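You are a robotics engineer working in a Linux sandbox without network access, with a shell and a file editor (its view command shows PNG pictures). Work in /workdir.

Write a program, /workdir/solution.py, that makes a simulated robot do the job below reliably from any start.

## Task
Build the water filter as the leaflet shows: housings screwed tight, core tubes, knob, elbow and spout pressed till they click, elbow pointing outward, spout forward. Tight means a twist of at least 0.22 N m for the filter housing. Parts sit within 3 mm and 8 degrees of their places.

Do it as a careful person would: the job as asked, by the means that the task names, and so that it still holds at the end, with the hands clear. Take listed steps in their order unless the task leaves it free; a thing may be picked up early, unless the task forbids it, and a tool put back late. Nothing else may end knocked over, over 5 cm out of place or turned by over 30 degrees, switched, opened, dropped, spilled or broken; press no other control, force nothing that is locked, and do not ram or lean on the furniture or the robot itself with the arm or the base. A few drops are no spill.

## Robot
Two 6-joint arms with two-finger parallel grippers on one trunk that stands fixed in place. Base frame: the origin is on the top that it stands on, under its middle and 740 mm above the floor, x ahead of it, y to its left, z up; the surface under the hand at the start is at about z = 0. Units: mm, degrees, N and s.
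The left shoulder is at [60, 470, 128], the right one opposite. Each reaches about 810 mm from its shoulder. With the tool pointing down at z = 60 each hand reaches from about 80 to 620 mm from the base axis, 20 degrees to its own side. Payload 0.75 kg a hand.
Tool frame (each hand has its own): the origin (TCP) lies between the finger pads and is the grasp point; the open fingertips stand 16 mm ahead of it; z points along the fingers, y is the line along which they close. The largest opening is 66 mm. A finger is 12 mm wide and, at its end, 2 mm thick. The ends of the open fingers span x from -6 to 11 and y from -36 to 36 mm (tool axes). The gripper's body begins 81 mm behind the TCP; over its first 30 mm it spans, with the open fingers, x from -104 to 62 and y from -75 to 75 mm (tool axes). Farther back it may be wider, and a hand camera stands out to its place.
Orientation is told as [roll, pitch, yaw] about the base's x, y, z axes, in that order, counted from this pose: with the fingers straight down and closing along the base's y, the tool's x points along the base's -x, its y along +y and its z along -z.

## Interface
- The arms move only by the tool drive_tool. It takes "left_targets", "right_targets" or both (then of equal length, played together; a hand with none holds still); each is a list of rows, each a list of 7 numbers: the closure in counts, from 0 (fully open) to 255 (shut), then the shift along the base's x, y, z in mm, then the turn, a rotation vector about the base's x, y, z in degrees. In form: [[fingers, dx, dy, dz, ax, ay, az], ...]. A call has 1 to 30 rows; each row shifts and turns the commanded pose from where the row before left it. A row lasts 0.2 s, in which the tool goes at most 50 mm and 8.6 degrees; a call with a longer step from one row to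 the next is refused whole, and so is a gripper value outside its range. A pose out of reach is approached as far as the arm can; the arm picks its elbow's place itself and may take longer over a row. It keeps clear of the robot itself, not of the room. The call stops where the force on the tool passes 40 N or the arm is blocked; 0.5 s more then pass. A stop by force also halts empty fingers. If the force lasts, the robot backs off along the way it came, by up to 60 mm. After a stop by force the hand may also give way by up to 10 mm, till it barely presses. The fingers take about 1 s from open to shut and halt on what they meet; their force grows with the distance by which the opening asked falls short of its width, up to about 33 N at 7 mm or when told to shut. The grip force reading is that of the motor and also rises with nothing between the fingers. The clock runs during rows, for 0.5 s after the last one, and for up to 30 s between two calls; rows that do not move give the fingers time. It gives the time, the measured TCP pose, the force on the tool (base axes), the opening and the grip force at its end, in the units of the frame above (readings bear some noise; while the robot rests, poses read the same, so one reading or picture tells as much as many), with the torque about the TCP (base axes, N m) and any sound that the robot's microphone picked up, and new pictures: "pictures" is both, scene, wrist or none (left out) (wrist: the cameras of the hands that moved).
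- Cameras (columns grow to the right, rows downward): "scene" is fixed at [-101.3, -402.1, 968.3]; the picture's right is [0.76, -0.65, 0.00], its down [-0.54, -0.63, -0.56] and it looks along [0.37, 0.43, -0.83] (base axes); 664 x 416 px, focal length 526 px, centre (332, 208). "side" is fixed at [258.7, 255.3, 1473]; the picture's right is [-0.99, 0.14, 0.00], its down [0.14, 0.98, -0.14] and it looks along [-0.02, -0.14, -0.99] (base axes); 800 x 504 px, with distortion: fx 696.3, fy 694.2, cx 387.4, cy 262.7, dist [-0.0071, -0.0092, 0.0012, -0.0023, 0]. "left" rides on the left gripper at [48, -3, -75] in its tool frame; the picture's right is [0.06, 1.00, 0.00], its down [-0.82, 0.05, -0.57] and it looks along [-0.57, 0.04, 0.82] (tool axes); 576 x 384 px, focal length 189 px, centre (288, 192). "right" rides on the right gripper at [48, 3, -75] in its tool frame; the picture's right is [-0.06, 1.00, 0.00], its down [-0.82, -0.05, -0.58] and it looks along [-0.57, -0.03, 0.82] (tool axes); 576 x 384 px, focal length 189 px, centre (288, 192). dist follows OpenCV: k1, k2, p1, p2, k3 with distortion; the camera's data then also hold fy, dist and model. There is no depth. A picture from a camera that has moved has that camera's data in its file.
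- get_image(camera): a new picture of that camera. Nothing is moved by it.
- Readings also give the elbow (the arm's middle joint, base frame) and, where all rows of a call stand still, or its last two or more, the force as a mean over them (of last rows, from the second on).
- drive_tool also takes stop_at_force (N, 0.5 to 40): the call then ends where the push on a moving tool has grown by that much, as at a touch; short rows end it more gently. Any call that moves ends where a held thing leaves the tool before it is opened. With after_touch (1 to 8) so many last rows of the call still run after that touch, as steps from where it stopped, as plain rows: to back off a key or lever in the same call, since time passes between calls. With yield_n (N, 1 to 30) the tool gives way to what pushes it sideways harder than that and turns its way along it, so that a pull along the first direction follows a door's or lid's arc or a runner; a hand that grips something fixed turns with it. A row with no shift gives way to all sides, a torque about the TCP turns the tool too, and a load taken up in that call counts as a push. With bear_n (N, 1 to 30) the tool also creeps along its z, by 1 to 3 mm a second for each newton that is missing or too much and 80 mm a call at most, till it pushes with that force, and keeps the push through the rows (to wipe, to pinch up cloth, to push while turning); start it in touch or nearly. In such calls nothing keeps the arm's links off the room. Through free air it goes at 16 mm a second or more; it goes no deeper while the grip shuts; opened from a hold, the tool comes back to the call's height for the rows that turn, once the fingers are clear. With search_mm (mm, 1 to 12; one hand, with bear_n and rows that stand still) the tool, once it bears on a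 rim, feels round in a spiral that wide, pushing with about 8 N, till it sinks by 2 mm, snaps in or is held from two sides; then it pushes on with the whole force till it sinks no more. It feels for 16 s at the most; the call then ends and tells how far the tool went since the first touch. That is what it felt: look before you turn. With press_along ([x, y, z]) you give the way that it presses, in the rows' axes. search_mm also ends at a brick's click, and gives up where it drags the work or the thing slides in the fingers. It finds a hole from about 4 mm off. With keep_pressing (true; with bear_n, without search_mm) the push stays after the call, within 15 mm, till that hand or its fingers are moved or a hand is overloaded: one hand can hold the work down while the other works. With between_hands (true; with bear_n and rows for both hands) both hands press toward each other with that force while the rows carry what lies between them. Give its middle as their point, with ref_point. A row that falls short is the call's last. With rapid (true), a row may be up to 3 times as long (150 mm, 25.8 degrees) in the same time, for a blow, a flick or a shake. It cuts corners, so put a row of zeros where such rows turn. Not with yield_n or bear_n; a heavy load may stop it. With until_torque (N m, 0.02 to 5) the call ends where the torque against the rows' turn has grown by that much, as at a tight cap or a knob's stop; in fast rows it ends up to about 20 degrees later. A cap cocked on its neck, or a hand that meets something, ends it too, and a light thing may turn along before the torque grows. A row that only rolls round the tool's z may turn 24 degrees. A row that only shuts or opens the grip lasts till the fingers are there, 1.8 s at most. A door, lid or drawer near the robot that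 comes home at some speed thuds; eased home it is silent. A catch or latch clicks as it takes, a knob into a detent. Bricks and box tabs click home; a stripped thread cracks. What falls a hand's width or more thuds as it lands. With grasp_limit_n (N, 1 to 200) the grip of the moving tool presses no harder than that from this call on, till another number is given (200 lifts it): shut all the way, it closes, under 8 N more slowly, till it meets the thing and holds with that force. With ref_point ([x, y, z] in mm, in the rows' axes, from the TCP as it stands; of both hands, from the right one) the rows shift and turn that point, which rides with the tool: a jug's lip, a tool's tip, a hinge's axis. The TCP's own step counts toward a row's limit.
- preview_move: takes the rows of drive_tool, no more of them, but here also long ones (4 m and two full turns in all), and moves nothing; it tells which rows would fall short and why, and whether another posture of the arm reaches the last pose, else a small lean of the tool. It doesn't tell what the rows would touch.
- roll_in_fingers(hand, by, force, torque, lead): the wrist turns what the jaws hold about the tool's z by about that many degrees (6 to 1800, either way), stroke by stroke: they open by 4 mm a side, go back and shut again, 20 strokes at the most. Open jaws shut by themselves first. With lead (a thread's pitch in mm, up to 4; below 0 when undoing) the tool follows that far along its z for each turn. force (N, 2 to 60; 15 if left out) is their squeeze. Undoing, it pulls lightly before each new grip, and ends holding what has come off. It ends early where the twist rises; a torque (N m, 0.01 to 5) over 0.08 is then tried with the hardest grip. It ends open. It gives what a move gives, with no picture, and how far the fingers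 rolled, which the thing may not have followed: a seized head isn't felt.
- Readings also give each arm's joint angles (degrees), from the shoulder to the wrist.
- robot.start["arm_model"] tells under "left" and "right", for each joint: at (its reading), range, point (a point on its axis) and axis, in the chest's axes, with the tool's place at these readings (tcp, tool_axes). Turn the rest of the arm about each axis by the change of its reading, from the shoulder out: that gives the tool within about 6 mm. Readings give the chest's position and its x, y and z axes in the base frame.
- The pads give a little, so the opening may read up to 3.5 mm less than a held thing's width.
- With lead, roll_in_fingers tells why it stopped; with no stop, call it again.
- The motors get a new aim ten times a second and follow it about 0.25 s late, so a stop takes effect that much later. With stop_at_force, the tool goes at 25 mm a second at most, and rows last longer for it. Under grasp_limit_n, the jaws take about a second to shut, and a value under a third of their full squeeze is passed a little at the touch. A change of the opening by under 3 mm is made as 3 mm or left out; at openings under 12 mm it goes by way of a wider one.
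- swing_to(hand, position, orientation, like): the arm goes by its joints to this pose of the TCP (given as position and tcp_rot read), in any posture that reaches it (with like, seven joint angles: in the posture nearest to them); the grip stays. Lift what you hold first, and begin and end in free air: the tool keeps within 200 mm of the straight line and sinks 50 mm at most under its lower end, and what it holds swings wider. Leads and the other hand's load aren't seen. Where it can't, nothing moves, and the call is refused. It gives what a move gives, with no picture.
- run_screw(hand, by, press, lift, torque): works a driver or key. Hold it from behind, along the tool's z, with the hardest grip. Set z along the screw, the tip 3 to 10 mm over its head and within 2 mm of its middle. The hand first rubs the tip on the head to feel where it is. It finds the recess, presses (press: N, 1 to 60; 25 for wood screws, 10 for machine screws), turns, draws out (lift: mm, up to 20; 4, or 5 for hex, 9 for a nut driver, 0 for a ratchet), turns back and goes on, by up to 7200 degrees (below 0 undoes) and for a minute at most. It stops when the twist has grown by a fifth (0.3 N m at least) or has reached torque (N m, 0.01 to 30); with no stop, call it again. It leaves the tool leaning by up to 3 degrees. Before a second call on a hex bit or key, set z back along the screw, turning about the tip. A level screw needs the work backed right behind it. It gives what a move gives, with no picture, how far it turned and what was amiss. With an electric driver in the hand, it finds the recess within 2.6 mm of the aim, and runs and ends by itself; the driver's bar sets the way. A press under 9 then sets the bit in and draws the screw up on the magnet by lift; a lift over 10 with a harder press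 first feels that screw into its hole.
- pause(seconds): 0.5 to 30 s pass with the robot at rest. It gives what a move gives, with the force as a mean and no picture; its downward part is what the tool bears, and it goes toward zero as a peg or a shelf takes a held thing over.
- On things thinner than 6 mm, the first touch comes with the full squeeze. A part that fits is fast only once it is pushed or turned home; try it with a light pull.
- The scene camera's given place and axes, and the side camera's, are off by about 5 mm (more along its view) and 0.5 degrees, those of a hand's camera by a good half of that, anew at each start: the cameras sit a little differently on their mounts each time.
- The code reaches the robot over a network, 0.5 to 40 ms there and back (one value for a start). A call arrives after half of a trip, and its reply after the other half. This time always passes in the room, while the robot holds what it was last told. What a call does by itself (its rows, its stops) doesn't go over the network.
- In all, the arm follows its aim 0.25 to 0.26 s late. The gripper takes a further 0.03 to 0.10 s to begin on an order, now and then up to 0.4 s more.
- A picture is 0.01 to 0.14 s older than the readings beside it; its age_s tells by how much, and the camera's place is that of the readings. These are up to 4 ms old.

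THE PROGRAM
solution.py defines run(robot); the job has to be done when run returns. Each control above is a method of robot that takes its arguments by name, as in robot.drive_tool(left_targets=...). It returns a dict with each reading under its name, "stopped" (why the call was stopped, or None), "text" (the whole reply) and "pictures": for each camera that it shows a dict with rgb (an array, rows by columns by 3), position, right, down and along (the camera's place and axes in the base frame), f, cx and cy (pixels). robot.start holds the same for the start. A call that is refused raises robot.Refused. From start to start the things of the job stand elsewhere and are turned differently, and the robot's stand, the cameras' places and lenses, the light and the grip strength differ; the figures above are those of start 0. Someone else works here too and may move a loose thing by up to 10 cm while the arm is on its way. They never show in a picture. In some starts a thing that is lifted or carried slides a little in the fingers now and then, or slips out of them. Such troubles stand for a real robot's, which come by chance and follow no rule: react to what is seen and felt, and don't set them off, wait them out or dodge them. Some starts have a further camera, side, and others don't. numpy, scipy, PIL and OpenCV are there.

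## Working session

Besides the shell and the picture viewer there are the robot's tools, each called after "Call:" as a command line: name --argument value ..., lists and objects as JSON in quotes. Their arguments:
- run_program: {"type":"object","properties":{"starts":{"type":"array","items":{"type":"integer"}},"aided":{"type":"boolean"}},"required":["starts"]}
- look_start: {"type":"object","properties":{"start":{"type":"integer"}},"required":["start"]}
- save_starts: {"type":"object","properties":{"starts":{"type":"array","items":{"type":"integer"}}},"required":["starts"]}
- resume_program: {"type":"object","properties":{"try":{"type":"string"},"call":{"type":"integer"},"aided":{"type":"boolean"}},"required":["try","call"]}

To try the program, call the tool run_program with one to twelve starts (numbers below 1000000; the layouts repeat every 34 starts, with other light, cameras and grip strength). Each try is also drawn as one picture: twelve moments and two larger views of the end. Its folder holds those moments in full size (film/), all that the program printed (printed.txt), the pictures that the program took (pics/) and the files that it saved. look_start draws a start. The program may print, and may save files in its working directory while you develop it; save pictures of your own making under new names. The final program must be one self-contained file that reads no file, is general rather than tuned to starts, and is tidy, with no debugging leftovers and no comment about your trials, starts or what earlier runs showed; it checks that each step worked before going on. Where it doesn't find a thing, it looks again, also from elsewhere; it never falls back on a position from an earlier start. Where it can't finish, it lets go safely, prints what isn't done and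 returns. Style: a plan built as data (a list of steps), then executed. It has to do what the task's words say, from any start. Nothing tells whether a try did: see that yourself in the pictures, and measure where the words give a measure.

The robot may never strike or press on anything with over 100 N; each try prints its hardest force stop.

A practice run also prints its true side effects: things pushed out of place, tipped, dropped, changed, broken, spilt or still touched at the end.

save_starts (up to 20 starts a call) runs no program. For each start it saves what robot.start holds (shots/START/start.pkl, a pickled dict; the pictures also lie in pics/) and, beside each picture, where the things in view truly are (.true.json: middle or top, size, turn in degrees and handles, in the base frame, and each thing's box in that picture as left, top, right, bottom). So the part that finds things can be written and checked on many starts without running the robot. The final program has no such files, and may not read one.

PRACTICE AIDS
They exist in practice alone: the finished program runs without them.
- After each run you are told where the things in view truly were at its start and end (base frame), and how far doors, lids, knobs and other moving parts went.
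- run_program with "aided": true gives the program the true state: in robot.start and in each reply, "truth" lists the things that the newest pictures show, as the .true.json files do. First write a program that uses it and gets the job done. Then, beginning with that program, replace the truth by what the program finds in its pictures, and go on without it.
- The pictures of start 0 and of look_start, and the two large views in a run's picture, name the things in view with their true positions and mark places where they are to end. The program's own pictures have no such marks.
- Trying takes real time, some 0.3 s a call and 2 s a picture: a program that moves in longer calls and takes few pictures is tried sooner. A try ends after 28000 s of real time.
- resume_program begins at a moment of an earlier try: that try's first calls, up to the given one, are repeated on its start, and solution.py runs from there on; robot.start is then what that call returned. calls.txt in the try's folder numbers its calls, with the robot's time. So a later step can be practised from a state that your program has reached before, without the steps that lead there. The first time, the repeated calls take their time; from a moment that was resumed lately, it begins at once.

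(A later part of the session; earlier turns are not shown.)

```bash
cd /workdir && cat src/parts.py src/steps.py && sed -n 1,330p src/job.py
```

```text
# ---------------------------------------------------------------- the filter's parts

WHITE, GREY, BLACK, CHROME = (1.44, 1.4, 1.36), (0.84, 0.84, 0.87), (0.3, 0.3, 0.32), (0.7, 0.7, 0.72)
BLUE, GREEN, RED, YELLOW = (0.32, 0.55, 1.05), (0.45, 0.9, 0.57), (1.15, 0.39, 0.36), (1.3, 1.02, 0.34)
ORANGE, WOOD, GLASS = (1.28, 0.58, 0.32), (1.05, 0.8, 0.55), (0.7, 0.81, 0.88)

BASE_TOP, BOSS_TOP, PORT_TOP, PIN_TOP, TUBE_TOP = 29.0, 44.9, 58.0, 39.5, 137.0
BOSSES = {"sediment": (-85.0, 18.3), "carbon": (0.0, 18.3), "mineral": (85.0, 18.3)}
INLET, OUTLET, PIN = (-142.8, 18.3), (142.8, 18.3), (-142.6, -37.7)
RACK_TOP, RACK_PEG = 8.0, (45.0, 105.0)
RACK_RINGS = [(-42.4, y, 16.0) for y in (-95.0, 0.0, 95.0)]
RACK_TUBES = [(45.0, y, RACK_TOP) for y in (-110.0, -55.0, 0.0)]


def is_shiny(solid):
    return np.array_equal(solid.colour, CHROME)


def base_solids():
    solids = [Box((-163.6, -61.4, 3), (163.6, 61.4, BASE_TOP), WHITE)]
    for x, y in BOSSES.values():
        solids += [Tube(23.25, BASE_TOP, BOSS_TOP, WHITE, 19.45, at(x, y), inside=(0.5,) * 3, side=(1.8, 1.75, 1.7)),
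                   Tube(11.1, BASE_TOP, BOSS_TOP, GREY, 5.3, at(x, y), side=(0.45,) * 3),
                   Tube(19.45, BASE_TOP, BASE_TOP + 0.2, BLACK, 0, at(x, y), edges=False)]
    for x, y in (INLET, OUTLET):
        solids += [Tube(13.3, BASE_TOP, PORT_TOP, GREY, 8.4, at(x, y)),
                   Tube(8.4, BASE_TOP, BASE_TOP + 0.2, BLACK, 0, at(x, y), edges=False)]
    for x, colour in ((0.0, BLACK), (85.0, GREEN)):
        solids.append(Box((x - 31.8, -49.6, BASE_TOP), (x + 31.8, -27.8, BASE_TOP + 0.1), colour))
    return solids + [Tube(3, BASE_TOP, PIN_TOP, GREY, 0, at(*PIN), edges=False)]


def rack_solids():
    solids = [Box((-80.3, -139.8, 0), (80.3, 139.8, RACK_TOP), WOOD),
              Tube(12.7, RACK_TOP, 17, WOOD, 0, at(*RACK_PEG))]
    for x, y, z in RACK_RINGS:
        solids += [Box((x - 33, y + d - 3, RACK_TOP), (x + 33, y + d + 3, z), WOOD) for d in (-12, 12)]
    return solids + [Tube(11.8, RACK_TOP, 26, WOOD, 6.4, at(x, y)) for x, y, _ in RACK_TUBES]


def leaflet_solids():
    return [Box((0, -215, -4), (305, 215, 0), WHITE, pose(turn(EY, -58), (0, 0, 5))),
            Box((10, -215, 0), (170, 215, 4), WHITE, edges=False)]


def leaflet_back():
    return Box((0, -215, -150), (305, 215, 0), WHITE, leaflet_solids()[0].frame)


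def cartridge_solids(colour):
    return [Tube(18.3, 0, 70, colour, 5.8)] + [Tube(18.5, z, z + 3.5, GREY, 18.3) for z in (2.5, 64)]


def spout_solids():
    bends = [(0, 0, 18), (0, 0, 98), (4.5, 0, 109), (14, 0, 116), (36.5, 0, 117), (48.5, 0, 107), (50, 0, 96)]
    return [Tube(16.9, 0, 18, CHROME)] + [rod(a, b, 4.7, CHROME) for a, b in zip(bends, bends[1:])]


def lying(length, radius):
    return pose(turn(EY, 90), (-length / 2, 0, radius))


def upturned(length):
    return pose(turn(EX, 180), (0, 0, length))


def spout_lying(side):
    return pose(turn(EY, 97) @ turn(EZ, 90 * side), (-55, 0, 18.5))


@dataclass
class Grip:
    """A pinch across a part's axis. Tilts are those of the fingers from that axis; depth is how far the tips overlap."""
    height: float
    width: float
    depth: float
    tilts: tuple
    cost: float = 0.0
    aside: float = 0.0
    lying: bool = False


@dataclass
class Kind:
    """A sort of part: its shape about its own z, how it may rest on a top, how it is held, and where fingertips press it.
    A tall one's turn does not show from close by."""
    name: str
    solids: list
    rests: list
    grips: list
    thumb: Grip = None
    round: bool = True
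    stands: bool = True
    tall: bool = False
    grasps: object = field(default=None, repr=False)


UPRIGHT, THUMB_GAP = np.eye(4), 4.0
STEEP, ACROSS = (0, 10, -10, 20, -20, 30, -30, 40, -40, 50, -50), (30, -30, 45, -45, 60, -60, 75, -75, 90, -90)


def across(height, width, depth, cost, tilts=ACROSS):
    return Grip(height, width, depth, tilts, cost, lying=True)


def thumb(height, opening, tilts=STEEP[:7]):
    return Grip(height + THUMB_GAP, opening, 0, tilts)


KINDS = {kind.name: kind for kind in [
    Kind("ring", [Tube(29, 0, 5, ORANGE, 23.8)], [UPRIGHT],
         [Grip(3.7, 6, 2, STEEP[:7], aside=aside) for aside in (26.4, -26.4)], thumb(5, 52, STEEP[:5])),
    Kind("tube", [Tube(4.9, 0, 108, GREY)], [lying(108, 5)],
         [Grip(66, 10, 16, (0, 10, 20, 30)), across(70, 10, 3, 3)], thumb(108, 0), stands=False),
    *[Kind(name + " cartridge", cartridge_solids(colour), [UPRIGHT, lying(70, 18.5)],
           [Grip(55, 37, 14, STEEP), across(45, 37, 10, 3)], thumb(70, 24))
      for name, colour in (("white", WHITE), ("black", BLACK), ("green", GREEN))],
    Kind("disc", [Tube(21, 0, 3.6, BLUE, 5.4), Tube(11, 3.6, 16, BLUE, 5.4)], [UPRIGHT],
         [Grip(11, 22, 5, STEEP), Grip(12, 22, 4, STEEP, 0.5)], thumb(3.6, 30)),
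    Kind("housing", [Tube(28.5, 0, 15, WHITE, 24), Tube(26, 15, 106.5, GLASS), Tube(28.2, 106.5, 114.5, WHITE)],
         [lying(114.5, 28.5), UPRIGHT],
         [Grip(110, 57, 14, (0, 10, -10, 20, 30)), Grip(110, 57, 14, (-20, -30), 1.5),
          across(72, 56, 12, 1), across(92, 56, 12, 1), across(52, 56, 12, 3, ACROSS[4:]), across(32, 56, 12, 5, ACROSS[4:])]),
    *[Kind(name, [Tube(7.85, 0, 16, colour, creases=False)], [UPRIGHT, lying(16, 8)],
           [Grip(12.5, 16, 4, STEEP), across(12.5, 16, 3, 3)], thumb(16, 0, STEEP[:3]))
      for name, colour in (("strainer", YELLOW), ("valve", RED))],
    Kind("knob", [Tube(13.1, 0, 15.4, BLACK)], [UPRIGHT],
         [Grip(9.5, 26, 6, STEEP), Grip(11, 26, 4.5, STEEP, 0.5)], thumb(15.4, 0)),
    Kind("elbow", [Tube(17.7, 0, 12.1, WHITE), Tube(11, 12.1, 25.2, WHITE), rod((0, 0, 19.6), (33.8, 0, 19.6), 3.8, WHITE)],
         [UPRIGHT], [Grip(8, 35, 5, STEEP), Grip(9, 35, 3.5, STEEP, 0.5)], thumb(25.2, 0), round=False),
    Kind("spout", spout_solids(), [spout_lying(1), spout_lying(-1), UPRIGHT],
         [Grip(11, 34, 6, (30, 40, 50)), Grip(33, 9.5, 8, (30, 40, 50), 2.5), Grip(85, 9.5, 16, STEEP[:9], 6),
          *[across(height, 9.5, 8, 2, (45, 60, 75, 90)) for height in (40, 55, 70)],
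          *[across(height, 9.5, 8, 5, (-75, -90)) for height in (45, 65)]], thumb(18, 22, (30, 40, 50)), round=False, tall=True),
]}


class Part(Body):
    def __init__(self, kind, T=None):
        super().__init__(kind.name, kind.solids, T)
        self.kind, self.seat = kind, None


# ---------------------------------------------------------------- the plan

CARTRIDGES = {"sediment": "white cartridge", "carbon": "black cartridge", "mineral": "green cartridge"}

PLAN = [
    *[Step(f"{name} seal ring", "ring", boss, BOSS_TOP, 43.5, BASE_TOP) for name, boss in BOSSES.items()],
    *[Step(f"{name} core tube", "tube", boss, BOSS_TOP, 31, BASE_TOP, "click") for name, boss in BOSSES.items()],
    *[Step(f"{name} cartridge", CARTRIDGES[name], boss, TUBE_TOP, BOSS_TOP, BOSS_TOP) for name, boss in BOSSES.items()],
    *[Step(f"{name} top disc", "disc", boss, TUBE_TOP, 115, 115) for name, boss in BOSSES.items()],
    *[Step(f"{name} housing", "housing", boss, BOSS_TOP, 41.2, 33.5, "screw", over=TUBE_TOP) for name, boss in BOSSES.items()],
    Step("inlet strainer", "strainer", INLET, PORT_TOP, 51.5, BASE_TOP),
    Step("check valve", "valve", OUTLET, PORT_TOP, 51.5, BASE_TOP),
    Step("knob", "knob", PIN, PIN_TOP, 36.5, BASE_TOP, "click"),
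    Step("elbow", "elbow", INLET, PORT_TOP, 52.5, 50.5, "click", pointing=180.0),
    Step("spout", "spout", OUTLET, PORT_TOP, 52.5, 50.5, "click", pointing=-90.0),
]


def run(robot):
    job, to_do = Job(robot), list(PLAN)
    try:
        views = job.survey()
        job.find_furniture(views)
        job.find_parts(views, [step.kind for step in PLAN])
        while to_do:
            if job.skipping(to_do): continue  # dbg
            job.perform(to_do[0])
            to_do.pop(0)
    except (Failure, Interrupted, robot.Refused) as trouble:
        print(f"Stopped: {trouble}. Not done: {', '.join(step.what for step in to_do)}.")
    finally:
        job.leave()


# ---------------------------------------------------------------- handling the parts

TAKE_RISE, SLACK = 45.0, 2.0
FINGERTIPS = np.array([PAD_X, 0, FINGERTIP])


@dataclass
class Step:
    """One part to fit. Heights are those of its lower end: where it meets its place, how far it goes freely
    while it is held, where it ends, and what it has to pass over on the way."""
    what: str
    kind: str
    place: tuple
    rim: float
    free: float
    seat: float
    fasten: str = "lay"
    pointing: float = 0.0
    over: float = 0.0

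    @property
    def top(self):
        """The height above which the part is carried to its place."""
        return max(self.rim, self.over)

    @property
    def inside(self):
        """Below this height the part has surely gone in; after a very short way that can't be felt."""
        way = self.rim - self.free
        return self.rim - min(way / 2, 3) if way > 3.2 else np.inf

    def pose(self, height):
        return at(*self.place, height) @ spun(self.pointing)


class Handler(Workplace):
    """Takes parts up, follows them in the fingers and puts them down."""

    def __init__(self, robot):
        super().__init__(robot)
        self.last_seen = []
        for kind in KINDS.values():
            kind.grasps = Grasps(kind, kind.grips)

    def loose(self, name):
        return [part for part in self.parts if part.name == name and part.seat is None]

    def lose(self, part, point):
        """Note that a part has to be looked for, beginning near a point."""
        self.parts.remove(part)
        self.last_seen.append((part.kind, np.array(point)))

    def look_for(self, kind):
        """Find the parts that went astray, and a loose part of a kind if none is known. Returns whether one is at hand."""
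        while self.last_seen:
            self.search_near(*self.last_seen.pop())
        if not self.loose(kind.name) and not self.search_table(kind):
            raise Failure(f"no {kind.name} is to be seen")
        for part in self.loose(kind.name):
            if kind.tall and part.T[2, 2] > 0.9:
                T = self.see_turn(part)
                if T is None:
                    self.lose(part, part.T[:3, 3])
                else:
                    part.T = T
        return bool(self.loose(kind.name))

    def free_spots(self, part, radius, count):
        """Some places with room to put a part down, by turns near where it is and where both arms reach."""
        points = np.array([(x, y, 8.0) for x in range(135, 481, 15) for y in range(-345, 481, 15)])
        room = np.min([body.gap(points, radius + 60) for body in self.standing([part])], axis=0) - radius
        anchors, spots = [(2 * apply(part.T, part.centre) + self.base.T[:3, 3]) / 3, (250, 0, 0)], []
        while len(spots) < count and room.max() > 14:
            worth = np.where(room > 14, np.minimum(room, 50) - 0.2 * np.linalg.norm(points - anchors[len(spots) % 2], axis=1), -np.inf)
            spots.append(at(*points[worth.argmax(), :2]))
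            room[np.linalg.norm(points - points[worth.argmax()], axis=1) < 50] = 0
        return spots

    def costs_at(self, part, T):
        """For each arm, the cost of each grasp of a part that rests at a pose."""
        return np.array([grasp_costs(arm, part.kind, T, approach_opening, TAKE_RISE, self.standing([part])) for arm in self.arms])

    def standing_stopovers(self, part):
        """Poses in which a part could be stood on the table, each with the costs of its grasps there."""
        for spot in self.free_spots(part, part.solids[0].radius, 14) if part.kind.stands else ():
            costs = self.costs_at(part, at(0, 0, 1) @ spot)
            for turns in range(1 if part.kind.round else len(TURNS)):
                yield spot @ TURNS[turns], np.roll(costs, -turns, 2)

    def lying_stopovers(self, part):
        """The same for a part that is laid down as it lay, but elsewhere and turned."""
        middle = apply(part.T, part.centre)
        rest = at(-middle[0], -middle[1], -self.level(middle)) @ part.T
        for spot in self.free_spots(part, 0.85 * part.reach, 4) if part.T[2, 2] < 0.9 else ():
            for turning in TURNS[::2]:
                yield spot @ turning @ rest, self.costs_at(part, spot @ turning @ rest)

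    def permitted(self, arm, tool):
        """Whether the robot lets a hand come to a pose, with some room to spare; near the shoulder it is asked."""
        if shoulder_room(arm, tool) > 25:
            return True
        self.park([other for other in self.arms if other is not arm])
        nearer = at(*4 * unit(arm.kin.shoulder[:2] - tool[:2, 3])) @ tool
        return arm.reaches(route(arm, at(0, 0, TAKE_RISE) @ nearer, self.obstacles(arm)) + [arm.kin.inverse(nearer)])

    def choose(self, step):
        """The easiest way to get a part of the step's kind to its place, or at least a stage nearer to it."""
        kind, parts = KINDS[step.kind], self.loose(step.kind)
        target, rise = self.base.T @ step.pose(step.free + 1.5), step.top - step.free + 12
        leave = np.array([grasp_costs(arm, kind, target, release_opening, rise, self.standing()) for arm in self.arms])
        leave += np.array([[10.0 * grip.lying] for grip, _ in kind.grasps.classes])
        ways = [Ways(self.arms, part, self.costs_at(part, part.T), leave) for part in parts]
        for enough, stopovers in ((5, self.standing_stopovers), (13, self.lying_stopovers)):
            if min(way.best().cost for way in ways) > enough:
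                for way in ways:
                    way.widen(stopovers(way.part))
        while True:
            way = min(ways, key=lambda option: option.best().cost)
            best = way.best()
            if not np.isfinite(best.cost):
                self.parts = [part for part in self.parts if part not in parts]
                raise Failure(f"there is no way to bring the {step.kind} to its place")
            if self.permitted(best.arm, best.part.T @ kind.grasps.tools[best.grasp]):
                break
            way.bar(best)
        trace("choose", step.what, best.arm.hand, best.cost, kind.grasps.classes[best.grasp[0]][0].height, kind.grasps.classes[best.grasp[0]][1], int(best.grasp[1]), best.part.T[:3, 3], None if best.stopover is None else best.stopover[:3, 2:].T.ravel())  # dbg
        return best

    def confirm(self, view, part, reach):
        """A loose part's pose as a close view shows it, or None if it is not there."""
        keep("confirm", self, view.arm, part=self.parts.index(part), reach=reach)  # dbg
        kind, others, upright = part.kind, self.things([part]), part.T[2, 2] > 0.99
        leans = all(angle(part.T[2, :3], rest[2, :3]) > 4 for rest in kind.rests) and (abs(part.T[2, 2]) > 0.07 or not kind.round)
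        turns = not upright or not kind.round and not kind.tall
        if any(np.linalg.norm(part.T[:3, 3] - T[:3, 3]) < 6 for T in self.racked(kind)) and kind.name != "ring":
            reach = min(reach, 6)
        shifts = np.linspace(-reach, reach, 2 * int(reach / 1.3) + 1)
        swept = sweep([view], part, others, spread(part.T, shifts, shifts, (-8, -4, 0, 4, 8) if turns else (0,)))
        prior = (3, 3, 1.5, 2, 2, 6) if leans else (3, 3, 1.0, 0.3, 0.3, 6 if turns else 0.02)

        def tested(guess, doubt=0.0):
            score, T = examine([view], part.moved(guess), others, prior, (4, 2.5, 1.5, 1.5))
            return score - doubt, T

        tried = [tested(part.T), tested(swept)]
        if upright and turns and reach > 3:
            tried += [tested(swept @ spun(yaw), 0.04) for yaw in range(20, 360, 20)]
        score, T = max(tried, key=lambda option: option[0])
        if 0.15 < score < 0.5:
            tried += [tested(at(*unit(view.eye - apply(T, part.centre)) * way) @ T, 0.1) for way in (-5, 5)]
            score, T = max(tried, key=lambda option: option[0])
        trace("confirm", part.name, score, difference(T, part.T, part.centre), np.sort([s for s, _ in tried])[::-1][:3], "leans" * bool(leans))  # dbg
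        if score < 0.32:
            return None
        part.T = nudged(part.T, difference(T, part.T, part.centre) * (1, 1, 0, leans, leans, 1), part.centre)
        return T

    def holds(self, arm):
        return -4 < arm.width - arm.grip.width < 2

    def take(self, transfer):
        """Pick a part up; false if a close look shows that it has to be taken in another way."""
        arm, part, kind = transfer.arm, transfer.part, transfer.part.kind
        grip, tool = kind.grasps.classes[transfer.grasp[0]][0], kind.grasps.tools[transfer.grasp]
        planned = part.T @ tool
        arm.shunned.append(planned)
        arm.open_to(approach_opening(grip))
        self.go(arm, backed_off(planned, part, FAR - 1), picture=True)
        seen = self.confirm(self.view(arm.hand, arm.reply), part, 14)
        if seen is None:
            before = part.T
            if self.level(apply(part.T, part.centre)) == RACK_TOP:
                self.find_again(arm, self.rack)
            if np.linalg.norm(difference(part.T, before)[:3]) < 5:
                self.lose(part, apply(part.T, part.centre))
            return False
        change = difference(part.T @ tool, planned)
        if np.linalg.norm(change[:3]) > 6 or np.linalg.norm(change[3:]) > 10:
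            arm.shunned.pop()
            return False
        above = backed_off(seen @ tool, part.moved(seen), 5)
        arm.follow(arm.line(above) + arm.line(seen @ tool, 10, above), picture=True)
        closer = self.confirm(self.view(arm.hand, arm.reply), part, 3)
        seen = seen if closer is None else closer
        if arm.settle(seen @ tool, across=1.3, height=1.2, lean=1.5, tries=5) > 5:
            raise Failure(f"something keeps the fingers from the {part.name}")
        arm.fingers(0)
        trace("gripped", arm.width, arm.reply[arm.hand + "_gripper_force"], difference(seen @ tool, arm.T))  # dbg
        arm.part, arm.grip, arm.carried = part, grip, inv(arm.T) @ seen
        arm.pinch = apply(tool, FINGERTIPS - grip.depth * EZ)
        if not self.holds(arm):
            self.let_go(arm)
            raise Failure(f"the fingers missed the {part.name}")
        axis = arm.carried[:3, 2]
        arm.carried = nudged(arm.carried, np.r_[0, -apply(arm.carried, arm.pinch)[1], 0, np.degrees(np.cross(axis, axis * (1, 0, 1)))], arm.pinch)
        arm.follow(arm.line(at(0, 0, 35) @ arm.T, 10), picture=True, free=False)
        arm.shunned.pop()
        self.see_held(arm, self.view(arm.hand, arm.reply))
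        return True

    def see_held(self, arm, view):
        """Measure how a part sits in the fingers, where it may have slid or swung."""
        keep("held", self, arm)  # dbg
        part, pivot, others = arm.part, arm.pinch, self.things()
        if not self.holds(arm):
            raise Failure(f"the {part.name} has slipped from the fingers")
        spin = 0.02 if part.kind.tall or part.kind.round and not arm.grip.aside else 4.0

        def fitted(carried, prior):
            axes = np.c_[np.cross(EY, carried[:3, 2]), EY, carried[:3, 2]]
            T, agreed, count = fit([view], part.moved(arm.T @ carried), others, prior, widths=(5, 3, 2, 1.5, 1.5),
                                   place=lambda x: arm.T @ nudged(carried, np.r_[x[:3], axes @ x[3:]], pivot))
            return agreed / (count + 20), inv(arm.T) @ T

        firm = fitted(arm.carried, np.array([1.5, 0.7, 0.8, 2.0 if arm.grip.aside else 0.4, 0.6, spin]))
        way_out = FINGERTIP + 1 - apply(arm.carried, pivot)[2]
        slides = [arm.T @ nudged(arm.carried, np.array([x, 0, z, 0, swing, 0]), pivot)
                  for x in np.arange(-7.5, 8, 1.5) for z in np.arange(-9, np.clip(way_out, 1, 10), 1.5) for swing in range(-24, 25, 3)]
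        guess = inv(arm.T) @ sweep([view], part.moved(arm.T @ firm[1]), others, np.array(slides))
        slid = fitted(guess, np.array([2.5, 0.7, 2.5, 3.0 if arm.grip.aside else 0.7, 4.0, spin]))
        trace("held", part.name, arm.width, "SLID" * bool(slid[0] > firm[0] + 0.11 + 0.003 * angle(slid[1][:3, 2], firm[1][:3, 2])), firm[0], difference(firm[1], arm.carried, pivot), slid[0], difference(slid[1], arm.carried, pivot))  # dbg
        arm.carried = slid[1] if slid[0] > firm[0] + 0.11 + 0.003 * angle(slid[1][:3, 2], firm[1][:3, 2]) else firm[1]

    def best_turn(self, arm, target, rise):
        """The turn about its own axis with which a held part is most easily left at a pose, or None if it can't be."""
        turns = TURNS if arm.part.kind.round else TURNS[:1]
        costs = pose_costs(arm, target @ turns @ inv(arm.carried), release_opening(arm.grip), rise, self.standing(), SLACK)
        return turns[costs.argmin()] if np.isfinite(costs.min()) else None

    def check_reach(self, arm, tool):
        """Make sure that a hand can still get to a pose, now that it is known how its part sits."""
        if np.isinf(pose_costs(arm, tool[None], arm.width, 0, self.standing(), 2 * SLACK)[0]):
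            raise Failure(f"the {arm.part.name} sits badly in the fingers")

    def finger_room(self, arm, rest):
        """How far above a resting pose the held part has to stay, to keep the fingertips off the table."""
        tips = hand_spheres(arm.width)[:12]
        return max(0.0, 1.5 - np.min(apply(rest @ inv(arm.carried), tips[:, :3])[:, 2] - tips[:, 3]))

    def put_down(self, arm, rest):
        """Put the held part on the table, in a pose in which it rests."""
        part, turning = arm.part, self.best_turn(arm, at(0, 0, 3 + self.finger_room(arm, rest)) @ rest, TAKE_RISE)
        if turning is None:
            raise Failure(f"the {part.name} sits badly in the fingers")
        rest = rest @ turning
        arm.shunned.append(rest @ inv(arm.carried))
        self.go(arm, at(0, 0, 20 + self.finger_room(arm, rest)) @ rest @ inv(arm.carried), picture=True)
        self.see_held(arm, self.view(arm.hand, arm.reply))
        level = at(0, 0, self.finger_room(arm, rest)) @ rest @ inv(arm.carried)
        self.check_reach(arm, level)
        arm.follow(arm.line(at(0, 0, 2) @ level, 6), free=False)
        arm.sink(at(0, 0, -5) @ level, apply(arm.carried, (0, 0, 0) if rest[2, 2] > 0.9 else part.centre))
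        trace("stood", difference(arm.T @ arm.carried, rest))  # dbg
        arm.shunned.pop()
        self.let_go(arm)
        part.T = at(*difference(part.T, rest)[:2]) @ rest
        if self.confirm(self.view(arm.hand, arm.reply), part, 8) is None:
            self.lose(part, part.T[:3, 3])

    def put_aside(self, arm):
        """Put the held part on whatever free spot suits the hand best."""
        part, options = arm.part, []
        part.T = arm.T @ arm.carried
        askew = at(*-apply(part.T, part.centre)[:2], -lowest(part, part.T)) @ part.T
        for rest in part.kind.rests + [askew]:
            upright = rest[2, 2] > 0.9
            rolls = TURNS if part.kind.round and not upright else TURNS[:1]
            for spot in self.free_spots(part, part.solids[0].radius if upright else 0.85 * part.reach, 6):
                for roll in rolls:
                    tools = at(0, 0, 3 + self.finger_room(arm, rest @ roll)) @ spot @ TURNS @ rest @ roll @ inv(arm.carried)
                    costs = pose_costs(arm, tools, release_opening(arm.grip), TAKE_RISE, self.standing())
                    options.append((costs.min() + 5 * (not upright) + 30 * (rest is askew), spot @ TURNS[costs.argmin()] @ rest @ roll))
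        if not options:
            raise Failure(f"there is no room to put the {part.name} down")
        self.put_down(arm, min(options, key=lambda option: option[0])[1])

    def let_go(self, arm):
        """Open the fingers and draw them off, with a picture of what they leave."""
        arm.relax()
        q, T, part, arm.part = arm.q, arm.T, arm.part, None
        part.T = T @ arm.carried
        arm.fingers(release_opening(arm.grip))
        trace("opened", difference(arm.T, T)[:3])  # dbg
        arm.follow(arm.line(backed_off(T, part, 22), 12, T), picture=True, start=q)

    def fetch(self, step):
        """Get a part into a hand that can bring it to its place."""
        for _ in range(8):
            transfer = self.look_for(KINDS[step.kind]) and self.choose(step)
            if transfer and self.take(transfer):
                if transfer.stopover is None:
                    return transfer.arm
                self.put_down(transfer.arm, transfer.stopover)
        raise Failure(f"the {step.kind} could not be taken")


# ---------------------------------------------------------------- fitting the parts

TRIES, MOST_ASKEW, INWARD = 7, 8.0, 0.4
SCREW_GRIP, STROKE, RUN_DOWN, NEARLY_DOWN, LATE_TURN, MOST_TURN = 148.0, 240.0, 1020.0, 1060.0, 1400.0, 2900.0
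TIGHT, MOST_TWIST = 0.45, 0.8
CHECK_LOOKS = [(0, -25, 200, -12), (60, 20, 200, -5), (-60, 20, 200, -5)]


class Job(Handler):
    """Fits the parts to the base, and checks each."""

    def __init__(self, robot):
        super().__init__(robot)
        self.fitted, self.fast = {}, set()

    def see_base(self, view):
        """The base's pose as an arm's camera shows it from where that arm is."""
        arm = view.arm
        held = [arm.part.moved(arm.T @ arm.carried)] if arm.part else []
        others, guess = self.things([self.base]) + held, self.base
        for wide in (False, True):
            if wide:
                shifts = np.arange(-20, 21, 2.0)
                guess = guess.moved(sweep([view], guess, others, spread(guess.T, shifts, shifts, np.arange(-8, 8.1, 1.0))))
            T, agreed, count = fit([view], guess, others, (4, 4, 2, 0.5, 0.5, 1.5), widths=(7, 4, 2.5, 1.5, 1.5))
            trace("base", int(agreed), count, difference(T, self.base.T))  # dbg
            if count < 30:
                return self.base.T
            if agreed > 0.55 * count:
                self.move(self.base, at(*T[:2, 3]) @ spun(heading(T[:3, 0])))
                return T
        self.find_again(arm, self.base)
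```

```bash
cd /workdir && sed -n 330,610p src/job.py
```

```text
        self.find_again(arm, self.base)
        raise Failure("the base was not where it had been")

    def look_and_align(self, arm, step):
        """From the hand's last picture: the tool pose that has the held part upright over its place, at height 0."""
        view = self.view(arm.hand, arm.reply)
        self.see_held(arm, view)
        seen, held = self.see_base(view), arm.T @ arm.carried
        facing = heading(held[:3, 0]) if arm.part.kind.round else heading(seen[:3, 0]) + step.pointing
        place = at(*apply(seen, (*step.place, step.rim)) - step.rim * EZ) @ spun(facing)
        return place @ at(*-INWARD * unit(arm.pinch * (1, 1, 0)) * bool(arm.grip.aside)) @ inv(arm.carried)

    def fitting_turn(self, arm, step):
        return self.best_turn(arm, self.base.T @ step.pose(step.free + 3), step.top - step.free + 10)

    def enter(self, arm, step, level):
        """Lower the held part onto or into its place, feeling for it if need be."""
        tip, floor = arm.carried[:3, 3], max(step.rim - 6, step.free - 0.8)
        for height in sorted({step.top, step.rim}, reverse=True):
            arm.follow(arm.line(at(0, 0, height + 3.5) @ level, 10), free=height == step.top)
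            arm.settle(at(0, 0, height + 3) @ level, tip, across=0.7 if height == step.rim else 1.2, tries=4)
        arm.heard = ""
        height = floor + arm.sink(at(0, 0, floor) @ level, tip)
        for reach in (2.5, 4.5) if np.isfinite(step.inside) else (2.0,):
            if height > min(step.inside, max(step.free + 1, step.rim - 3)):
                arm.rub(tip, reach)
                trace("rubbed", reach, difference(arm.T, level, tip))  # dbg
                height = floor + arm.sink(at(0, 0, floor) @ level, tip)
        trace("enter", step.kind, difference(arm.T, level, tip))  # dbg
        if height > step.inside and step.fasten != "screw":
            raise Failure(f"the {step.kind} did not go into its place")
        if step.free < floor - 1:
            arm.follow(arm.line(at(0, 0, step.free) @ level, 8), free=False)
            arm.sink(at(0, 0, step.free - 0.8) @ level, tip)

    def press(self, arm, step, level, point, least, most):
        """Press a part down, harder whenever it does not move, until it clicks or should be home."""
        force, height = least, difference(arm.T, level, point)[2]
        while force <= most and "snap" not in arm.heard and height > step.seat - (3.5 if step.fasten == "click" else 0):
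            arm.push(at(0, 0, max(height - 1, step.seat - 1)) @ level, -force * EZ, point)
            before, height = height, difference(arm.T, level, point)[2]
            trace("pressed", force, difference(arm.T, level, point), arm.reply[arm.hand + "_contact_force"], arm.heard)  # dbg
            force += 4 * (before - height < 1.2)
        if "snap" in arm.heard:
            self.fast.add(step.what)

    def press_held(self, arm, step, level):
        """Press the held part home, as long as it stays upright over its place."""
        for least, most in ((6, 14), (18, 26)):
            self.press(arm, step, level, arm.carried[:3, 3], least, most)
            if step.what in self.fast:
                return
            arm.play([], picture=True, still=1)
            level = self.look_and_align(arm, step)
            off = difference(arm.T, level, arm.carried[:3, 3])
            trace("unclicked", off)  # dbg
            if np.hypot(*off[:2]) > 2.5 or np.hypot(*off[3:5]) > 7:
                raise Failure(f"the {step.kind} does not go on straight")
        if off[2] > min(step.free, step.rim - 2) + 1:
            raise Failure(f"the {step.kind} does not go on")

    def install(self, arm, step):
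        """Put the held part in its place and let go of it. Returns a view of it there."""
        turning = self.fitting_turn(arm, step)
        if turning is None:
            raise Failure(f"the {step.kind} sits badly in the fingers")
        arm.shunned.append(self.base.T @ step.pose(step.free) @ turning @ inv(arm.carried))
        self.go(arm, self.base.T @ step.pose(step.top + 12) @ turning @ inv(arm.carried), picture=True)
        level = self.look_and_align(arm, step)
        self.check_reach(arm, at(0, 0, step.free + 1.5) @ level)
        self.enter(arm, step, level)
        if step.fasten == "click":
            self.press_held(arm, step, level)
        self.count_in(step, arm.part)
        self.let_go(arm)
        return self.view(arm.hand, arm.reply)

    def count_in(self, step, part):
        self.fitted[step.what], part.seat = part, step.pose(step.seat)
        part.T = self.base.T @ part.seat

    def see_fitted(self, step, view):
        """How far a part is from its seat (a nudge in the base's axes), or None if the view does not show it there."""
        part = self.fitted[step.what]
        keep("fitted", self, view.arm, part=self.parts.index(part), step=step.what)  # dbg
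        base, others = self.see_base(view), self.things([part])

        def tested(guess, tilt, doubt=0.0):
            hue = 0.55 if step.kind == "ring" else 0.25
            score, T = examine([view], part.moved(base @ guess), others, (1.5, 1.5, 3, tilt, tilt, 5), (5, 3, 2, 1.5), hue)
            return score - doubt, T

        tried = [tested(step.pose(height), 2) for height in np.arange(step.seat, min(step.rim + 1, step.seat + 30), 5)]
        if step.kind == "ring":
            tried += [tested(nudged(step.pose(step.rim - 6.5), np.r_[3 * way, 16 * np.cross(EZ, way)]), 5, 0.06) for way in TURNS[::3, :3, 0]]
        score, T = max(tried, key=lambda option: option[0])
        trace("FITTED", step.what, score, difference(inv(base) @ T, part.seat), np.array([s for s, _ in tried]))  # dbg
        if score > 0.4:
            return difference(inv(base) @ T, part.seat)
        sunk = step.seat + 2 * part.reach < step.rim
        return np.zeros(6) if sunk and hue_miss([view], part.moved(base @ part.seat), others) < 0.45 else None

    def inspect(self, step, view=None):
        """The same, with further looks where a first view is lacking or does not tell."""
        off = self.see_fitted(step, view) if view else None
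        point = apply(self.base.T, (*step.place, 0))[:2]
        for look in CHECK_LOOKS:
            if off is None:
                for view in self.look_at(self.nearest_arm(point), point, *look):
                    off = self.see_fitted(step, view)
        return off

    def tamp(self, step, height):
        """Press a part that stands in its place at some height home with the fingertips. Returns a view of it."""
        part = self.fitted[step.what]
        thumb, thumbs = part.kind.thumb, Grasps(part.kind, [part.kind.thumb])
        tools, start = thumbs.tools.reshape(-1, 4, 4), self.base.T @ step.pose(height)
        costs = np.array([thumbs.cost.ravel() + pose_costs(arm, start @ tools, thumb.width, 20, self.standing([part])) for arm in self.arms])
        if not np.isfinite(costs.min()):
            raise Failure(f"no hand can press the {step.kind}")
        arm, tool = self.arms[costs.min(1).argmin()], at(0, 0, -THUMB_GAP) @ tools[costs.min(0).argmin()]
        arm.shunned.append(start @ tool)
        part.T = start
        arm.open_to(thumb.width)
        self.go(arm, at(0, 0, 20) @ start @ tool, picture=True)
        seen = self.see_base(self.view(arm.hand, arm.reply))
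        level = at(*apply(seen, (*step.place, height)) - height * EZ) @ spun(heading(start[:3, 0])) @ tool
        arm.follow(arm.line(at(0, 0, height + 5) @ level, 10))
        arm.settle(at(0, 0, height + 4) @ level, FINGERTIPS, across=0.8, tries=3)
        arm.heard = ""
        arm.sink(at(0, 0, step.seat - 1) @ level, FINGERTIPS)
        self.press(arm, step, level, FINGERTIPS, 6, 30 if step.fasten == "click" else 10)
        trace("tamped", step.what, difference(arm.T, level, FINGERTIPS))  # dbg
        arm.relax()
        arm.follow(arm.line(at(0, 0, max(height, step.rim) + 30) @ level, 10), picture=True, free=False)
        return self.view(arm.hand, arm.reply)

    def screw(self, step):
        """Turn a housing down its thread, stroke by stroke, until it is tight. Returns a view of it."""
        part, options = self.fitted[step.what], []
        tools = self.base.T @ step.pose(SCREW_GRIP) @ TURNS @ pose(TOOL_DOWN)
        for arm in self.arms:
            costs, rolls = pose_costs(arm, tools, FULL_OPENING, 30, self.standing([part])), arm.kin.inverse(tools)[:, 5]
            options.append((np.minimum(costs, 50)[np.abs(rolls) < STROKE / 2].mean(), np.abs(rolls + STROKE / 2).argmin(), arm))
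        _, first, arm = min(options, key=lambda option: option[0])
        trace("screw", arm.hand, [round(o[0], 2) for o in options], arm.kin.inverse(tools[first]))  # dbg
        arm.open_to(FULL_OPENING)
        self.go(arm, at(0, 0, 36) @ tools[first], picture=True)
        seen = self.see_base(self.view(arm.hand, arm.reply))
        goal, turned = pose(tools[first][:3, :3], apply(seen, (*step.place, SCREW_GRIP))), 0.0
        arm.follow(arm.line(goal, 10))
        while step.what not in self.fast:
            if turned > MOST_TURN:
                raise Failure("the housing does not get tight")
            arm.follow(between(arm, arm.q, arm.kin.inverse(goal)))
            arm.settle(goal, across=0.9, tries=3)
            arm.fingers(0)
            if abs(arm.width - 2 * part.solids[-1].radius + 2) > 3:
                raise Failure("the fingers missed the housing")
            arm.push(arm.T, -5 * EZ, rows=2)
            if turned > LATE_TURN and arm.twist() < 0.15:
                arm.rub(np.array([0, 0, SCREW_GRIP - step.rim]), 4.0)
            turned = self.stroke(arm, step, turned)
            arm.relax()
            arm.fingers(FULL_OPENING)
        arm.follow(arm.line(at(0, 0, 45) @ arm.T, 12), picture=True)
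        return self.view(arm.hand, arm.reply)

    def stroke(self, arm, step, before):
        """Turn the gripped housing on: freely at first, then in ever smaller steps. Returns its whole turn so far."""
        start, turned = arm.q[5], before
        if turned < RUN_DOWN - 20:
            arm.roll(min(STROKE, RUN_DOWN - turned), 8, until_torque=0.3)
        while True:
            turned, twist = before + arm.q[5] - start, arm.twist()
            trace("roll", turned, twist, arm.width, arm.reply[arm.hand + "_contact_force"])  # dbg
            if twist > (TIGHT if turned > NEARLY_DOWN else MOST_TWIST):
                self.fast.add(step.what)
            if step.what in self.fast or turned > before + STROKE - 6:
                return turned
            if arm.roll(10 if twist < 0.18 else 3.5, 3):
                raise Interrupted(arm.reply["stopped"])

    def secure(self, step, view):
        """See that a part is in its place, and screw or press it home where that is still to do."""
        for attempt in range(5):
            off = self.inspect(step, view)
            laid = step.fasten == "lay" and off is not None
            if step.what in self.fast or laid and off[2] < 2.8 and (attempt or np.hypot(*off[:2]) < 2.6):
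                return
            if off is None and (attempt > 1 or step.kind != "ring"):
                self.trace_missing(step)
                if step.what in self.fast:
                    return
            height = step.free if off is None else step.seat + max(off[2], 0)
            if laid and attempt > 1 and height > step.rim - 10:
                part = self.fitted.pop(step.what)
                part.T, part.seat = at(0, 0, 3) @ self.base.T @ nudged(part.seat, off), None
                break
            view = self.screw(step) if step.fasten == "screw" else self.tamp(step, height)
        raise Failure(f"the {step.kind} does not go home")

    def check_turn(self, step):
        """Tell if the spout, once it is fast, does not point the right way."""
        part = self.fitted[step.what]
        if part.kind.tall:
            T = self.see_turn(part)
            print("spout turn", None if T is None else round(wrap(heading(T[:3, 0]) - heading(part.T[:3, 0])), 1))  # dbg
            if T is None or angle(T[:3, 0], part.T[:3, 0]) > MOST_ASKEW:
                print(f"The {step.what} is on, but it is not seen to point the right way.")

    def trace_missing(self, step):
        """Look for a part that does not show in its place, and fail if it turns up elsewhere."""
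        part = self.fitted.pop(step.what)
        self.parts.remove(part)
        found = self.search_near(part.kind, part.T[:3, 3]) or self.search_table(part.kind)
        if found and np.linalg.norm((apply(found.T, found.centre) - apply(part.T, part.centre))[:2]) > 6:
            raise Failure(f"the {step.kind} is not in its place")
        self.parts = [other for other in self.parts if other is not found] + [part]
        self.count_in(step, part)
        if step.fasten == "lay":
            self.fast.add(step.what)
            print(f"The {step.what} does not show clearly in its place, but it is nowhere else.")

    def raise_clear(self, arm, step):
        """After a trouble, note what a hand has lost and raise it clear."""
        tip = apply(arm.T, arm.carried[:3, 3] if arm.part else FINGERTIPS)
        away = np.linalg.norm(tip[:2] - apply(self.base.T, (*step.place, 0))[:2])
        if arm.part and not self.holds(arm):
            part, arm.part = arm.part, None
            if away < 8:
                self.count_in(step, part)
            else:
                self.lose(part, tip)
        arm.relax()
        if not arm.part and arm.closure == 255:
            arm.fingers(arm.width + 10)
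        rise = max(step.top + 12 - tip[2], 10 if arm.part else 30) if away < 40 else 30
        if arm.T[2, 3] < 280:
            arm.follow(arm.line(at(0, 0, rise) @ arm.T, 10), free=False)

    def perform(self, step):
        """Do one step, with fresh tries after a trouble."""
        for attempt in range(TRIES):
            try:
                for arm in self.busy():
                    arm.resync()
                view, holder = None, next((arm for arm in self.arms if arm.part), None)
                if holder and (attempt % 3 == 0 or self.fitting_turn(holder, step) is None):
                    self.put_aside(holder)
                    holder = None
                if step.what not in self.fitted:
                    view = self.install(holder or self.fetch(step), step)
                self.secure(step, view)
                self.check_turn(step)
                for arm in self.arms:
                    arm.shunned = []
                return
            except (Failure, Interrupted, self.robot.Refused) as trouble:
                reason = str(trouble)
                trace("TROUBLE", step.what, trouble); print("TROUBLE", _T["n"], step.what, str(trouble)[:70])  # dbg
                for arm in self.busy():
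                    with suppress(Interrupted, self.robot.Refused):
                        self.raise_clear(arm, step)
        raise Failure(reason)

    def leave(self):
        """Put down what is held and draw the hands back."""
        for arm in self.busy():
            for _ in range(3):
                with suppress(Failure, Interrupted, self.robot.Refused):
                    if arm.part and self.holds(arm):
                        self.put_aside(arm)
                    arm.part = None
                    self.park([arm])
```

```bash
cd /workdir && cat src/arm.py && cat tr.sh sh.py t32.py
```

```text
# ---------------------------------------------------------------- the arms

PAD_X, FINGERTIP, FULL_OPENING, TOUCH = 3.0, 16.0, 66.0, 6.0
STIFFNESS = np.array([90.0, 165.0, 180.0, 22.0, 55.0, 12.0])
JITTER = np.array([0.08, 0.1, 0.1, 0.12, 0.12, 0.12])
LOWEST, HIGHEST = np.array([-170, -98, 24, -110, 12, -166]), np.array([170, 66, 170, 110, 121, 166])


class Interrupted(Exception):
    """The robot ended a move early."""


def hand_spheres(opening):
    """Spheres (x, y, z, radius) in the tool frame that cover the fingers and then the hand."""
    finger = []
    for z in (15.0, 10.0, 3.0, -6.0, -18.0, -33.0, -50.0, -68.0):
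        back = min(FINGERTIP - z, 66) / 66
        radius = 1.0 + 4.0 * back
        for x in np.linspace(-0.5 - 21 * back, 7.4 + 12 * back, 3):
            finger += [(x, opening / 2 + y, z, radius) for y in (radius + 5 * back ** 2, 1 + 25 * back)]
    finger = np.array(finger)
    bar = [(x, y, -92, 23) for x in (-8, 8) for y in (-60, -40, -20, 0, 20, 40, 60)]
    rest = [(54, 0, -83, 25), (-92, 0, -120, 36), (-55, 0, -125, 22), (0, 0, -130, 42), (0, 0, -165, 42), (0, 0, -200, 45)]
    return np.vstack([finger, finger * (1, -1, 1, 1), bar, rest])


def reading(reply, hand):
    return pose(Rotation.from_euler("xyz", reply[hand + "_tcp_rot"], degrees=True).as_matrix() @ TOOL_DOWN,
                reply[hand + "_position"])


class Arm:
    """Moves one soft arm to true poses: it allows for the joints' offsets, sag and friction, and learns the latter."""

    def __init__(self, robot, hand):
        self.robot, self.hand, self.reply = robot, hand, robot.start
        self.kin = Kinematics(robot.start, hand)
        self.side = np.sign(self.kin.shoulder[1])
        self.offset, self.learnt = np.zeros(6), {1: np.zeros(6), -1: np.zeros(6)}
        self.aim = reading(robot.start, hand)
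        self.mount = inv(self.aim) @ camera_pose(robot.start["pictures"][hand])
        self.closure, self.heard, self.shunned = 0.0, "", []
        self.part, self.grip, self.pinch, self.carried = None, None, None, None

    @property
    def q(self):
        return self.kin.inverse(reading(self.reply, self.hand)) + self.offset

    @property
    def T(self):
        return self.kin.forward(self.q)

    @property
    def width(self):
        return self.reply[self.hand + "_width"]

    def within(self, q, slack=0.0):
        """The nearest joint pose that is inside the ranges."""
        return np.clip(q, LOWEST + self.offset - slack, HIGHEST + self.offset + slack)

    def allows(self, q, slack=0.0):
        return np.all(q == self.within(q, slack), axis=-1)

    def body(self):
        """The moving links, as they stand."""
        q = self.q
        T, points, _ = self.kin.chain(q)
        knee = self.kin.shoulder + turn(EZ, q[0]) @ turn(EY, q[1]) @ EZ * 300
        solids = [rod(points[0], knee, 25, BLACK), rod(knee, points[2], 42, BLACK), rod(points[2], points[3], 34, BLACK),
                  Tube(44, -235, -111, BLACK, 0, T), Box((-30, -80, -111), (64, 80, -50), BLACK, T),
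                  Box((-125, -28, -150), (-30, 28, -88), BLACK, T), Box((-14, -50, -50), (18, 50, 18), BLACK, T)]
        return Body(self.hand + " arm", solids, np.eye(4))

    def lag(self, q, way):
        """How far each joint's command has to lead to move it that way (+1 or -1), or to hold it (0)."""
        lever = self.kin.upper * np.sin(np.radians(q[1] + self.kin.crank)) + self.kin.fore * np.sin(np.radians(q[1] + q[2]))
        up = np.array([0.11, 0.6 - 0.0018 * lever, 0.1, 0.21, 0.17, 0.18]) + self.learnt[1]
        down = np.array([-0.11, -0.45 - 0.0041 * lever, -0.75, -0.21, -0.3, -0.18]) + self.learnt[-1]
        return (up + down) / 2 + way * (up - down) / 2

    def learn(self, way, before):
        """Correct the friction bands from where a free move came to rest."""
        q = self.q
        lag = self.kin.inverse(self.aim) + self.offset - q
        moved = way * (q - before) > 0.15
        beyond = np.maximum(lag - self.lag(q, 1), 0) + np.minimum(lag - self.lag(q, -1), 0)
        error = np.clip(np.where(moved, lag - self.lag(q, way), beyond), -1.5, 1.5)
        gain = np.where(np.abs(error) > 0.4, 0.7, 0.35)
        for edge in (1, -1):
            share = np.where(np.where(moved, way, np.sign(beyond)) == edge, 1.0, 0.4)
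            self.learnt[edge] = np.clip(self.learnt[edge] + error * gain * share, -1.2, 1.2)

    def note(self, reply):
        self.reply = reply
        self.heard += "".join(line for line in reply["text"].split("\n") if line.startswith("heard"))
        told = [l for l in reply["text"].split("\n") if not l.startswith(("left", "right", "chest", "t:", "stops so", "picture"))]  # dbg
        if told: trace("TOLD", *told)  # dbg
        if "commanded pose is now the measured one" in reply["text"]:
            self.aim = reading(reply, self.hand)
        return reply

    def drive(self, rows, **options):
        reply = self.robot.drive_tool(**{self.hand + "_targets": rows}, **options)
        for row in rows:
            self.aim = nudged(self.aim, np.array(row[1:]))
        return self.note(reply)

    def play(self, commands, picture=False, still=0):
        """Send joint commands as rows, and then some rows that stand still."""
        rows, aim = [], self.aim
        for q in commands:
            T = self.kin.forward(self.within(q, 4) - self.offset)
            step, aim = difference(T, aim), T
            count = int(max(np.linalg.norm(step[:3]) / 48, np.linalg.norm(step[3:]) / 8.4)) + 1
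            rows += [[self.closure, *(step / count).tolist()]] * count
        rows += [[self.closure] + [0.0] * 6] * still
        for first in range(0, len(rows), 30):
            some = rows[first:first + 30]
            shown = "wrist" if picture and first + 30 >= len(rows) else "none"
            reply = self.drive(some, pictures=shown)
            if reply["stopped"]:
                raise Interrupted(reply["stopped"])
            if "out of reach" in reply["text"]:
                self.aim = self.kin.forward(self.q - self.offset + self.lag(self.q, 0))
                raise Interrupted("a pose was out of reach")

    def reaches(self, path):
        """Whether the robot would let the arm pass through some joint poses."""
        poses = [self.aim] + [self.kin.forward(q - self.offset) for q in path[::-len(path) // 30][::-1]]
        rows = [[self.closure, *difference(B, A).tolist()] for A, B in zip(poses, poses[1:])]
        return "fall short" not in self.robot.preview_move(**{self.hand + "_targets": rows})["text"]

    def swing(self, T):
        """Go by the joints to a pose as it is read."""
        angles = Rotation.from_matrix(T[:3, :3] @ TOOL_DOWN).as_euler("xyz", degrees=True)
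        reply = self.robot.swing_to(hand=self.hand, position=T[:3, 3].tolist(), orientation=angles.tolist(),
                                    like=self.reply[self.hand + "_joint angles"])
        self.aim = T
        self.note(reply)

    def resync(self):
        """Command the present aim outright, since rows only add to it and their sum drifts."""
        before = self.T  # dbg
        with suppress(self.robot.Refused):
            self.swing(self.aim)
        trace("resync", self.hand, difference(self.T, before)[:3], self.learnt[1], self.learnt[-1])  # dbg

    def follow(self, path, picture=False, free=True, start=None):
        """Pass through joint poses, taking up each joint's friction before it has to move or turn back."""
        commands, way = [], np.zeros(6)
        last = turned_at = self.q if start is None else start
        for index, q in enumerate(path):
            change = q - last
            ahead = path[min(index + 2, len(path) - 1)] - last
            new = np.where(np.abs(change) > 0.08, np.sign(change), np.where(np.abs(ahead) > 0.12, np.sign(ahead), way))
            if index == 0 or new[1] != way[1]:
                commands.append(last + self.lag(last, new))
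            turned_at = np.where(new != way, last, turned_at)
            commands.append(q + self.lag(q, new))
            last, way = q, new
        self.play(commands, picture, still=int(picture))
        if free:
            self.learn(way, turned_at)

    def line(self, goal, step=20.0, start=None):
        """Joint poses along the straight way to a tool pose."""
        T = self.T if start is None else start
        change = difference(goal, T)
        count = int(max(np.linalg.norm(change[:3]) / step, np.linalg.norm(change[3:]) / 7)) + 1
        return [self.kin.inverse(nudged(T, change * k / count)) for k in range(1, count + 1)]

    def nudge(self, goal, point, tolerance, free=True):
        """One small step toward a tool pose, with the joints that bring a point of the tool there most surely."""
        q, T = self.q, self.T
        J = np.radians(self.kin.jacobian(q))
        J = np.vstack([J[:3] + np.cross(J[3:].T, T[:3, :3] @ point).T, np.degrees(J[3:])]) / tolerance[:, None]
        wanted, options = difference(goal, T, point) / tolerance, []
        for chosen in itertools.product((0, 1), repeat=6):
            A = J * chosen
            change = np.linalg.solve(A.T @ A + 0.05 * np.eye(6), A.T @ wanted)
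            options.append((np.sum((A @ change - wanted) ** 2) + 0.6 * np.sum((A * JITTER) ** 2) + 1e3 * (not any(chosen)), change))
        change = min(options, key=lambda option: option[0])[1]
        way = np.sign(change) * (np.abs(change) > 1e-6)
        self.play([q + self.lag(q, way), q + change + self.lag(q, way)])
        if free:
            self.learn(way, q)

    def settle(self, goal, point=(0, 0, 0), across=0.6, height=1.5, lean=0.8, tries=5):
        """Nudge until a point of the tool is where the goal has it. Returns the distance that is left."""
        tolerance = np.array([across, across, height, lean, lean, 2 * lean])
        for attempt in range(tries + 1):
            error = difference(goal, self.T, point)
            trace("settle", attempt, error)  # dbg
            scaled = error / tolerance / (1 + 0.15 * attempt)
            if attempt == tries or max(np.hypot(*scaled[:2]), np.abs(scaled[2:]).max()) < 1:
                return np.linalg.norm(error[:3])
            self.nudge(goal, point, tolerance)

    def sink(self, goal, point):
        """Go down toward a tool pose in small steps, each from where the last one ended, so that no force builds up.
        Returns how far above the goal a point of the tool has come to rest."""
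        above, stalls, lead = difference(self.T, goal, point)[2], 0, 0.0
        while above > 0.8 and stalls < (2 if self.reply[self.hand + "_contact_force"][2] > TOUCH else 5):
            self.nudge(at(0, 0, max(above - 3, -0.3) - lead) @ goal, point, np.array([0.6, 0.6, 0.8, 0.8, 0.8, 1.6]), free=False)
            before, above = above, difference(self.T, goal, point)[2]
            stalls = stalls + 1 if before - above < 0.6 else 0
            lead = lead + 1.5 if stalls else max(lead - (before - above), 0)
            trace("sink", difference(self.T, goal, point), self.reply[self.hand + "_contact_force"])  # dbg
        return above

    def push(self, goal, force, point=(0, 0, 0), rows=4):
        """Lean toward a tool pose and beyond it, so that a point of the tool would press there with a force (N, base axes)."""
        start, q = self.q, self.kin.inverse(goal)
        torque = self.kin.jacobian(q).T @ np.r_[force, np.cross(goal[:3, :3] @ point, force)] / 1000
        change = q + np.degrees(torque / STIFFNESS) - start
        lead = self.lag(q, np.clip(change / 0.3, -1, 1))
        now = self.kin.inverse(self.aim) + self.offset - lead - start
        done = np.clip(now @ change / max(change @ change, 1e-6), 0, 1)
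        self.play([start + lead + change * share for share in np.linspace(done, 1, rows + 1)], still=1)

    def relax(self):
        """Let the arm rest where it is, pressing on nothing."""
        self.play([self.q + self.lag(self.q, 0)])

    def open_to(self, opening):
        """Set the opening for the rows to come."""
        self.closure = float(np.clip(255 * (1 - opening / FULL_OPENING), 0, 255))

    def fingers(self, opening, picture=False):
        self.open_to(opening)
        self.play([], picture, still=2)

    def rub(self, point, reach):
        """Zigzag a point of the tool over a patch with the waist and the wrist, while it goes on pressing."""
        q, middle = self.q, self.kin.inverse(self.aim) + self.offset
        J = np.radians(self.kin.jacobian(q))
        levers = np.linalg.norm((J[:3] + np.cross(J[3:].T, self.T[:3, :3] @ point).T)[:2], axis=0)
        middle[0] = q[0] + self.lag(q, 0)[0]
        commands = np.tile(middle, (int(11 * reach) + 2, 1))
        commands[:-2, 0] += np.linspace(-1, 1, len(commands) - 2) * (reach / levers[0] + 0.15)
        commands[:-2, 4] += np.resize([1, 1, 0, -1, -1, 0], len(commands) - 2) * (reach / max(levers[4], 2) + 0.24 + 0.08 * levers[4])
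        self.play(commands)

    def roll(self, degrees, pace, **options):
        """Turn the tool about its own z by so many degrees a row. Returns whether a torque stopped it."""
        count = int(np.ceil(abs(degrees) / pace))
        row = [self.closure, 0.0, 0.0, 0.0, *(self.aim[:3, 2] * degrees / count).tolist()]
        return bool(self.drive([row] * count, **options)["stopped"])

    def twist(self):
        """The torque with which the tool turns something about its z."""
        return -float(np.dot(self.reply[self.hand + "_wrist_torque"], self.T[:3, 2]))
#!/bin/bash
# tr.sh run [from] [to] [width]
grep -v -E "sighting|calibrated|discover|mount|\] turn |\] rack " runs/$1/trace.txt | awk -v a=${2:-0} -v b=${3:-99999} -F'[][]' '$2>=a && $2<=b' | sed -E 's/  +/ /g; s/\[ /[/g' | cut -c1-${4:-330}
"""python sh.py run call,call,... [cols] [scale] [crop]"""
exec(open('lab.py').read())
R=Replay(rundir(sys.argv[1]));calls=[int(c) for c in sys.argv[2].split(',')]
F=[(i,f) for c in calls for (i,cam),f in R.files.items() if i==c]
crop=eval(sys.argv[5]) if len(sys.argv)>5 else None
ims=[cv2.imread(f) for i,f in F];ims=[np.clip(im*(150/np.percentile(im,70)),0,255).astype('uint8') for im in ims]
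mont(ims,labels=[str(i) for i,f in F],cols=int(sys.argv[3]) if len(sys.argv)>3 else 4,scale=float(sys.argv[4]) if len(sys.argv)>4 else 1,gain=1,crop=crop)
"""t32.py run a b : calls"""
import pickle,sys,glob,numpy as np
L=pickle.load(open(sorted(glob.glob(f'runs/{sys.argv[1]}*'))[0]+'/log.pkl','rb'))
for i in range(int(sys.argv[2]),int(sys.argv[3])+1):
    n,k,r,t=L[i];h='left' if 'left_targets' in k or k.get('hand')=='left' else 'right'
    print(i,n[:5],h[0],len(k.get(h+'_targets',[])),r.get('t'),r.get(h+'_position'),r.get(h+'_tcp_rot'),r.get(h+'_width'),r.get(h+'_contact_force'),r.get(h+'_joint angles'),r.get('stopped') or '')
```

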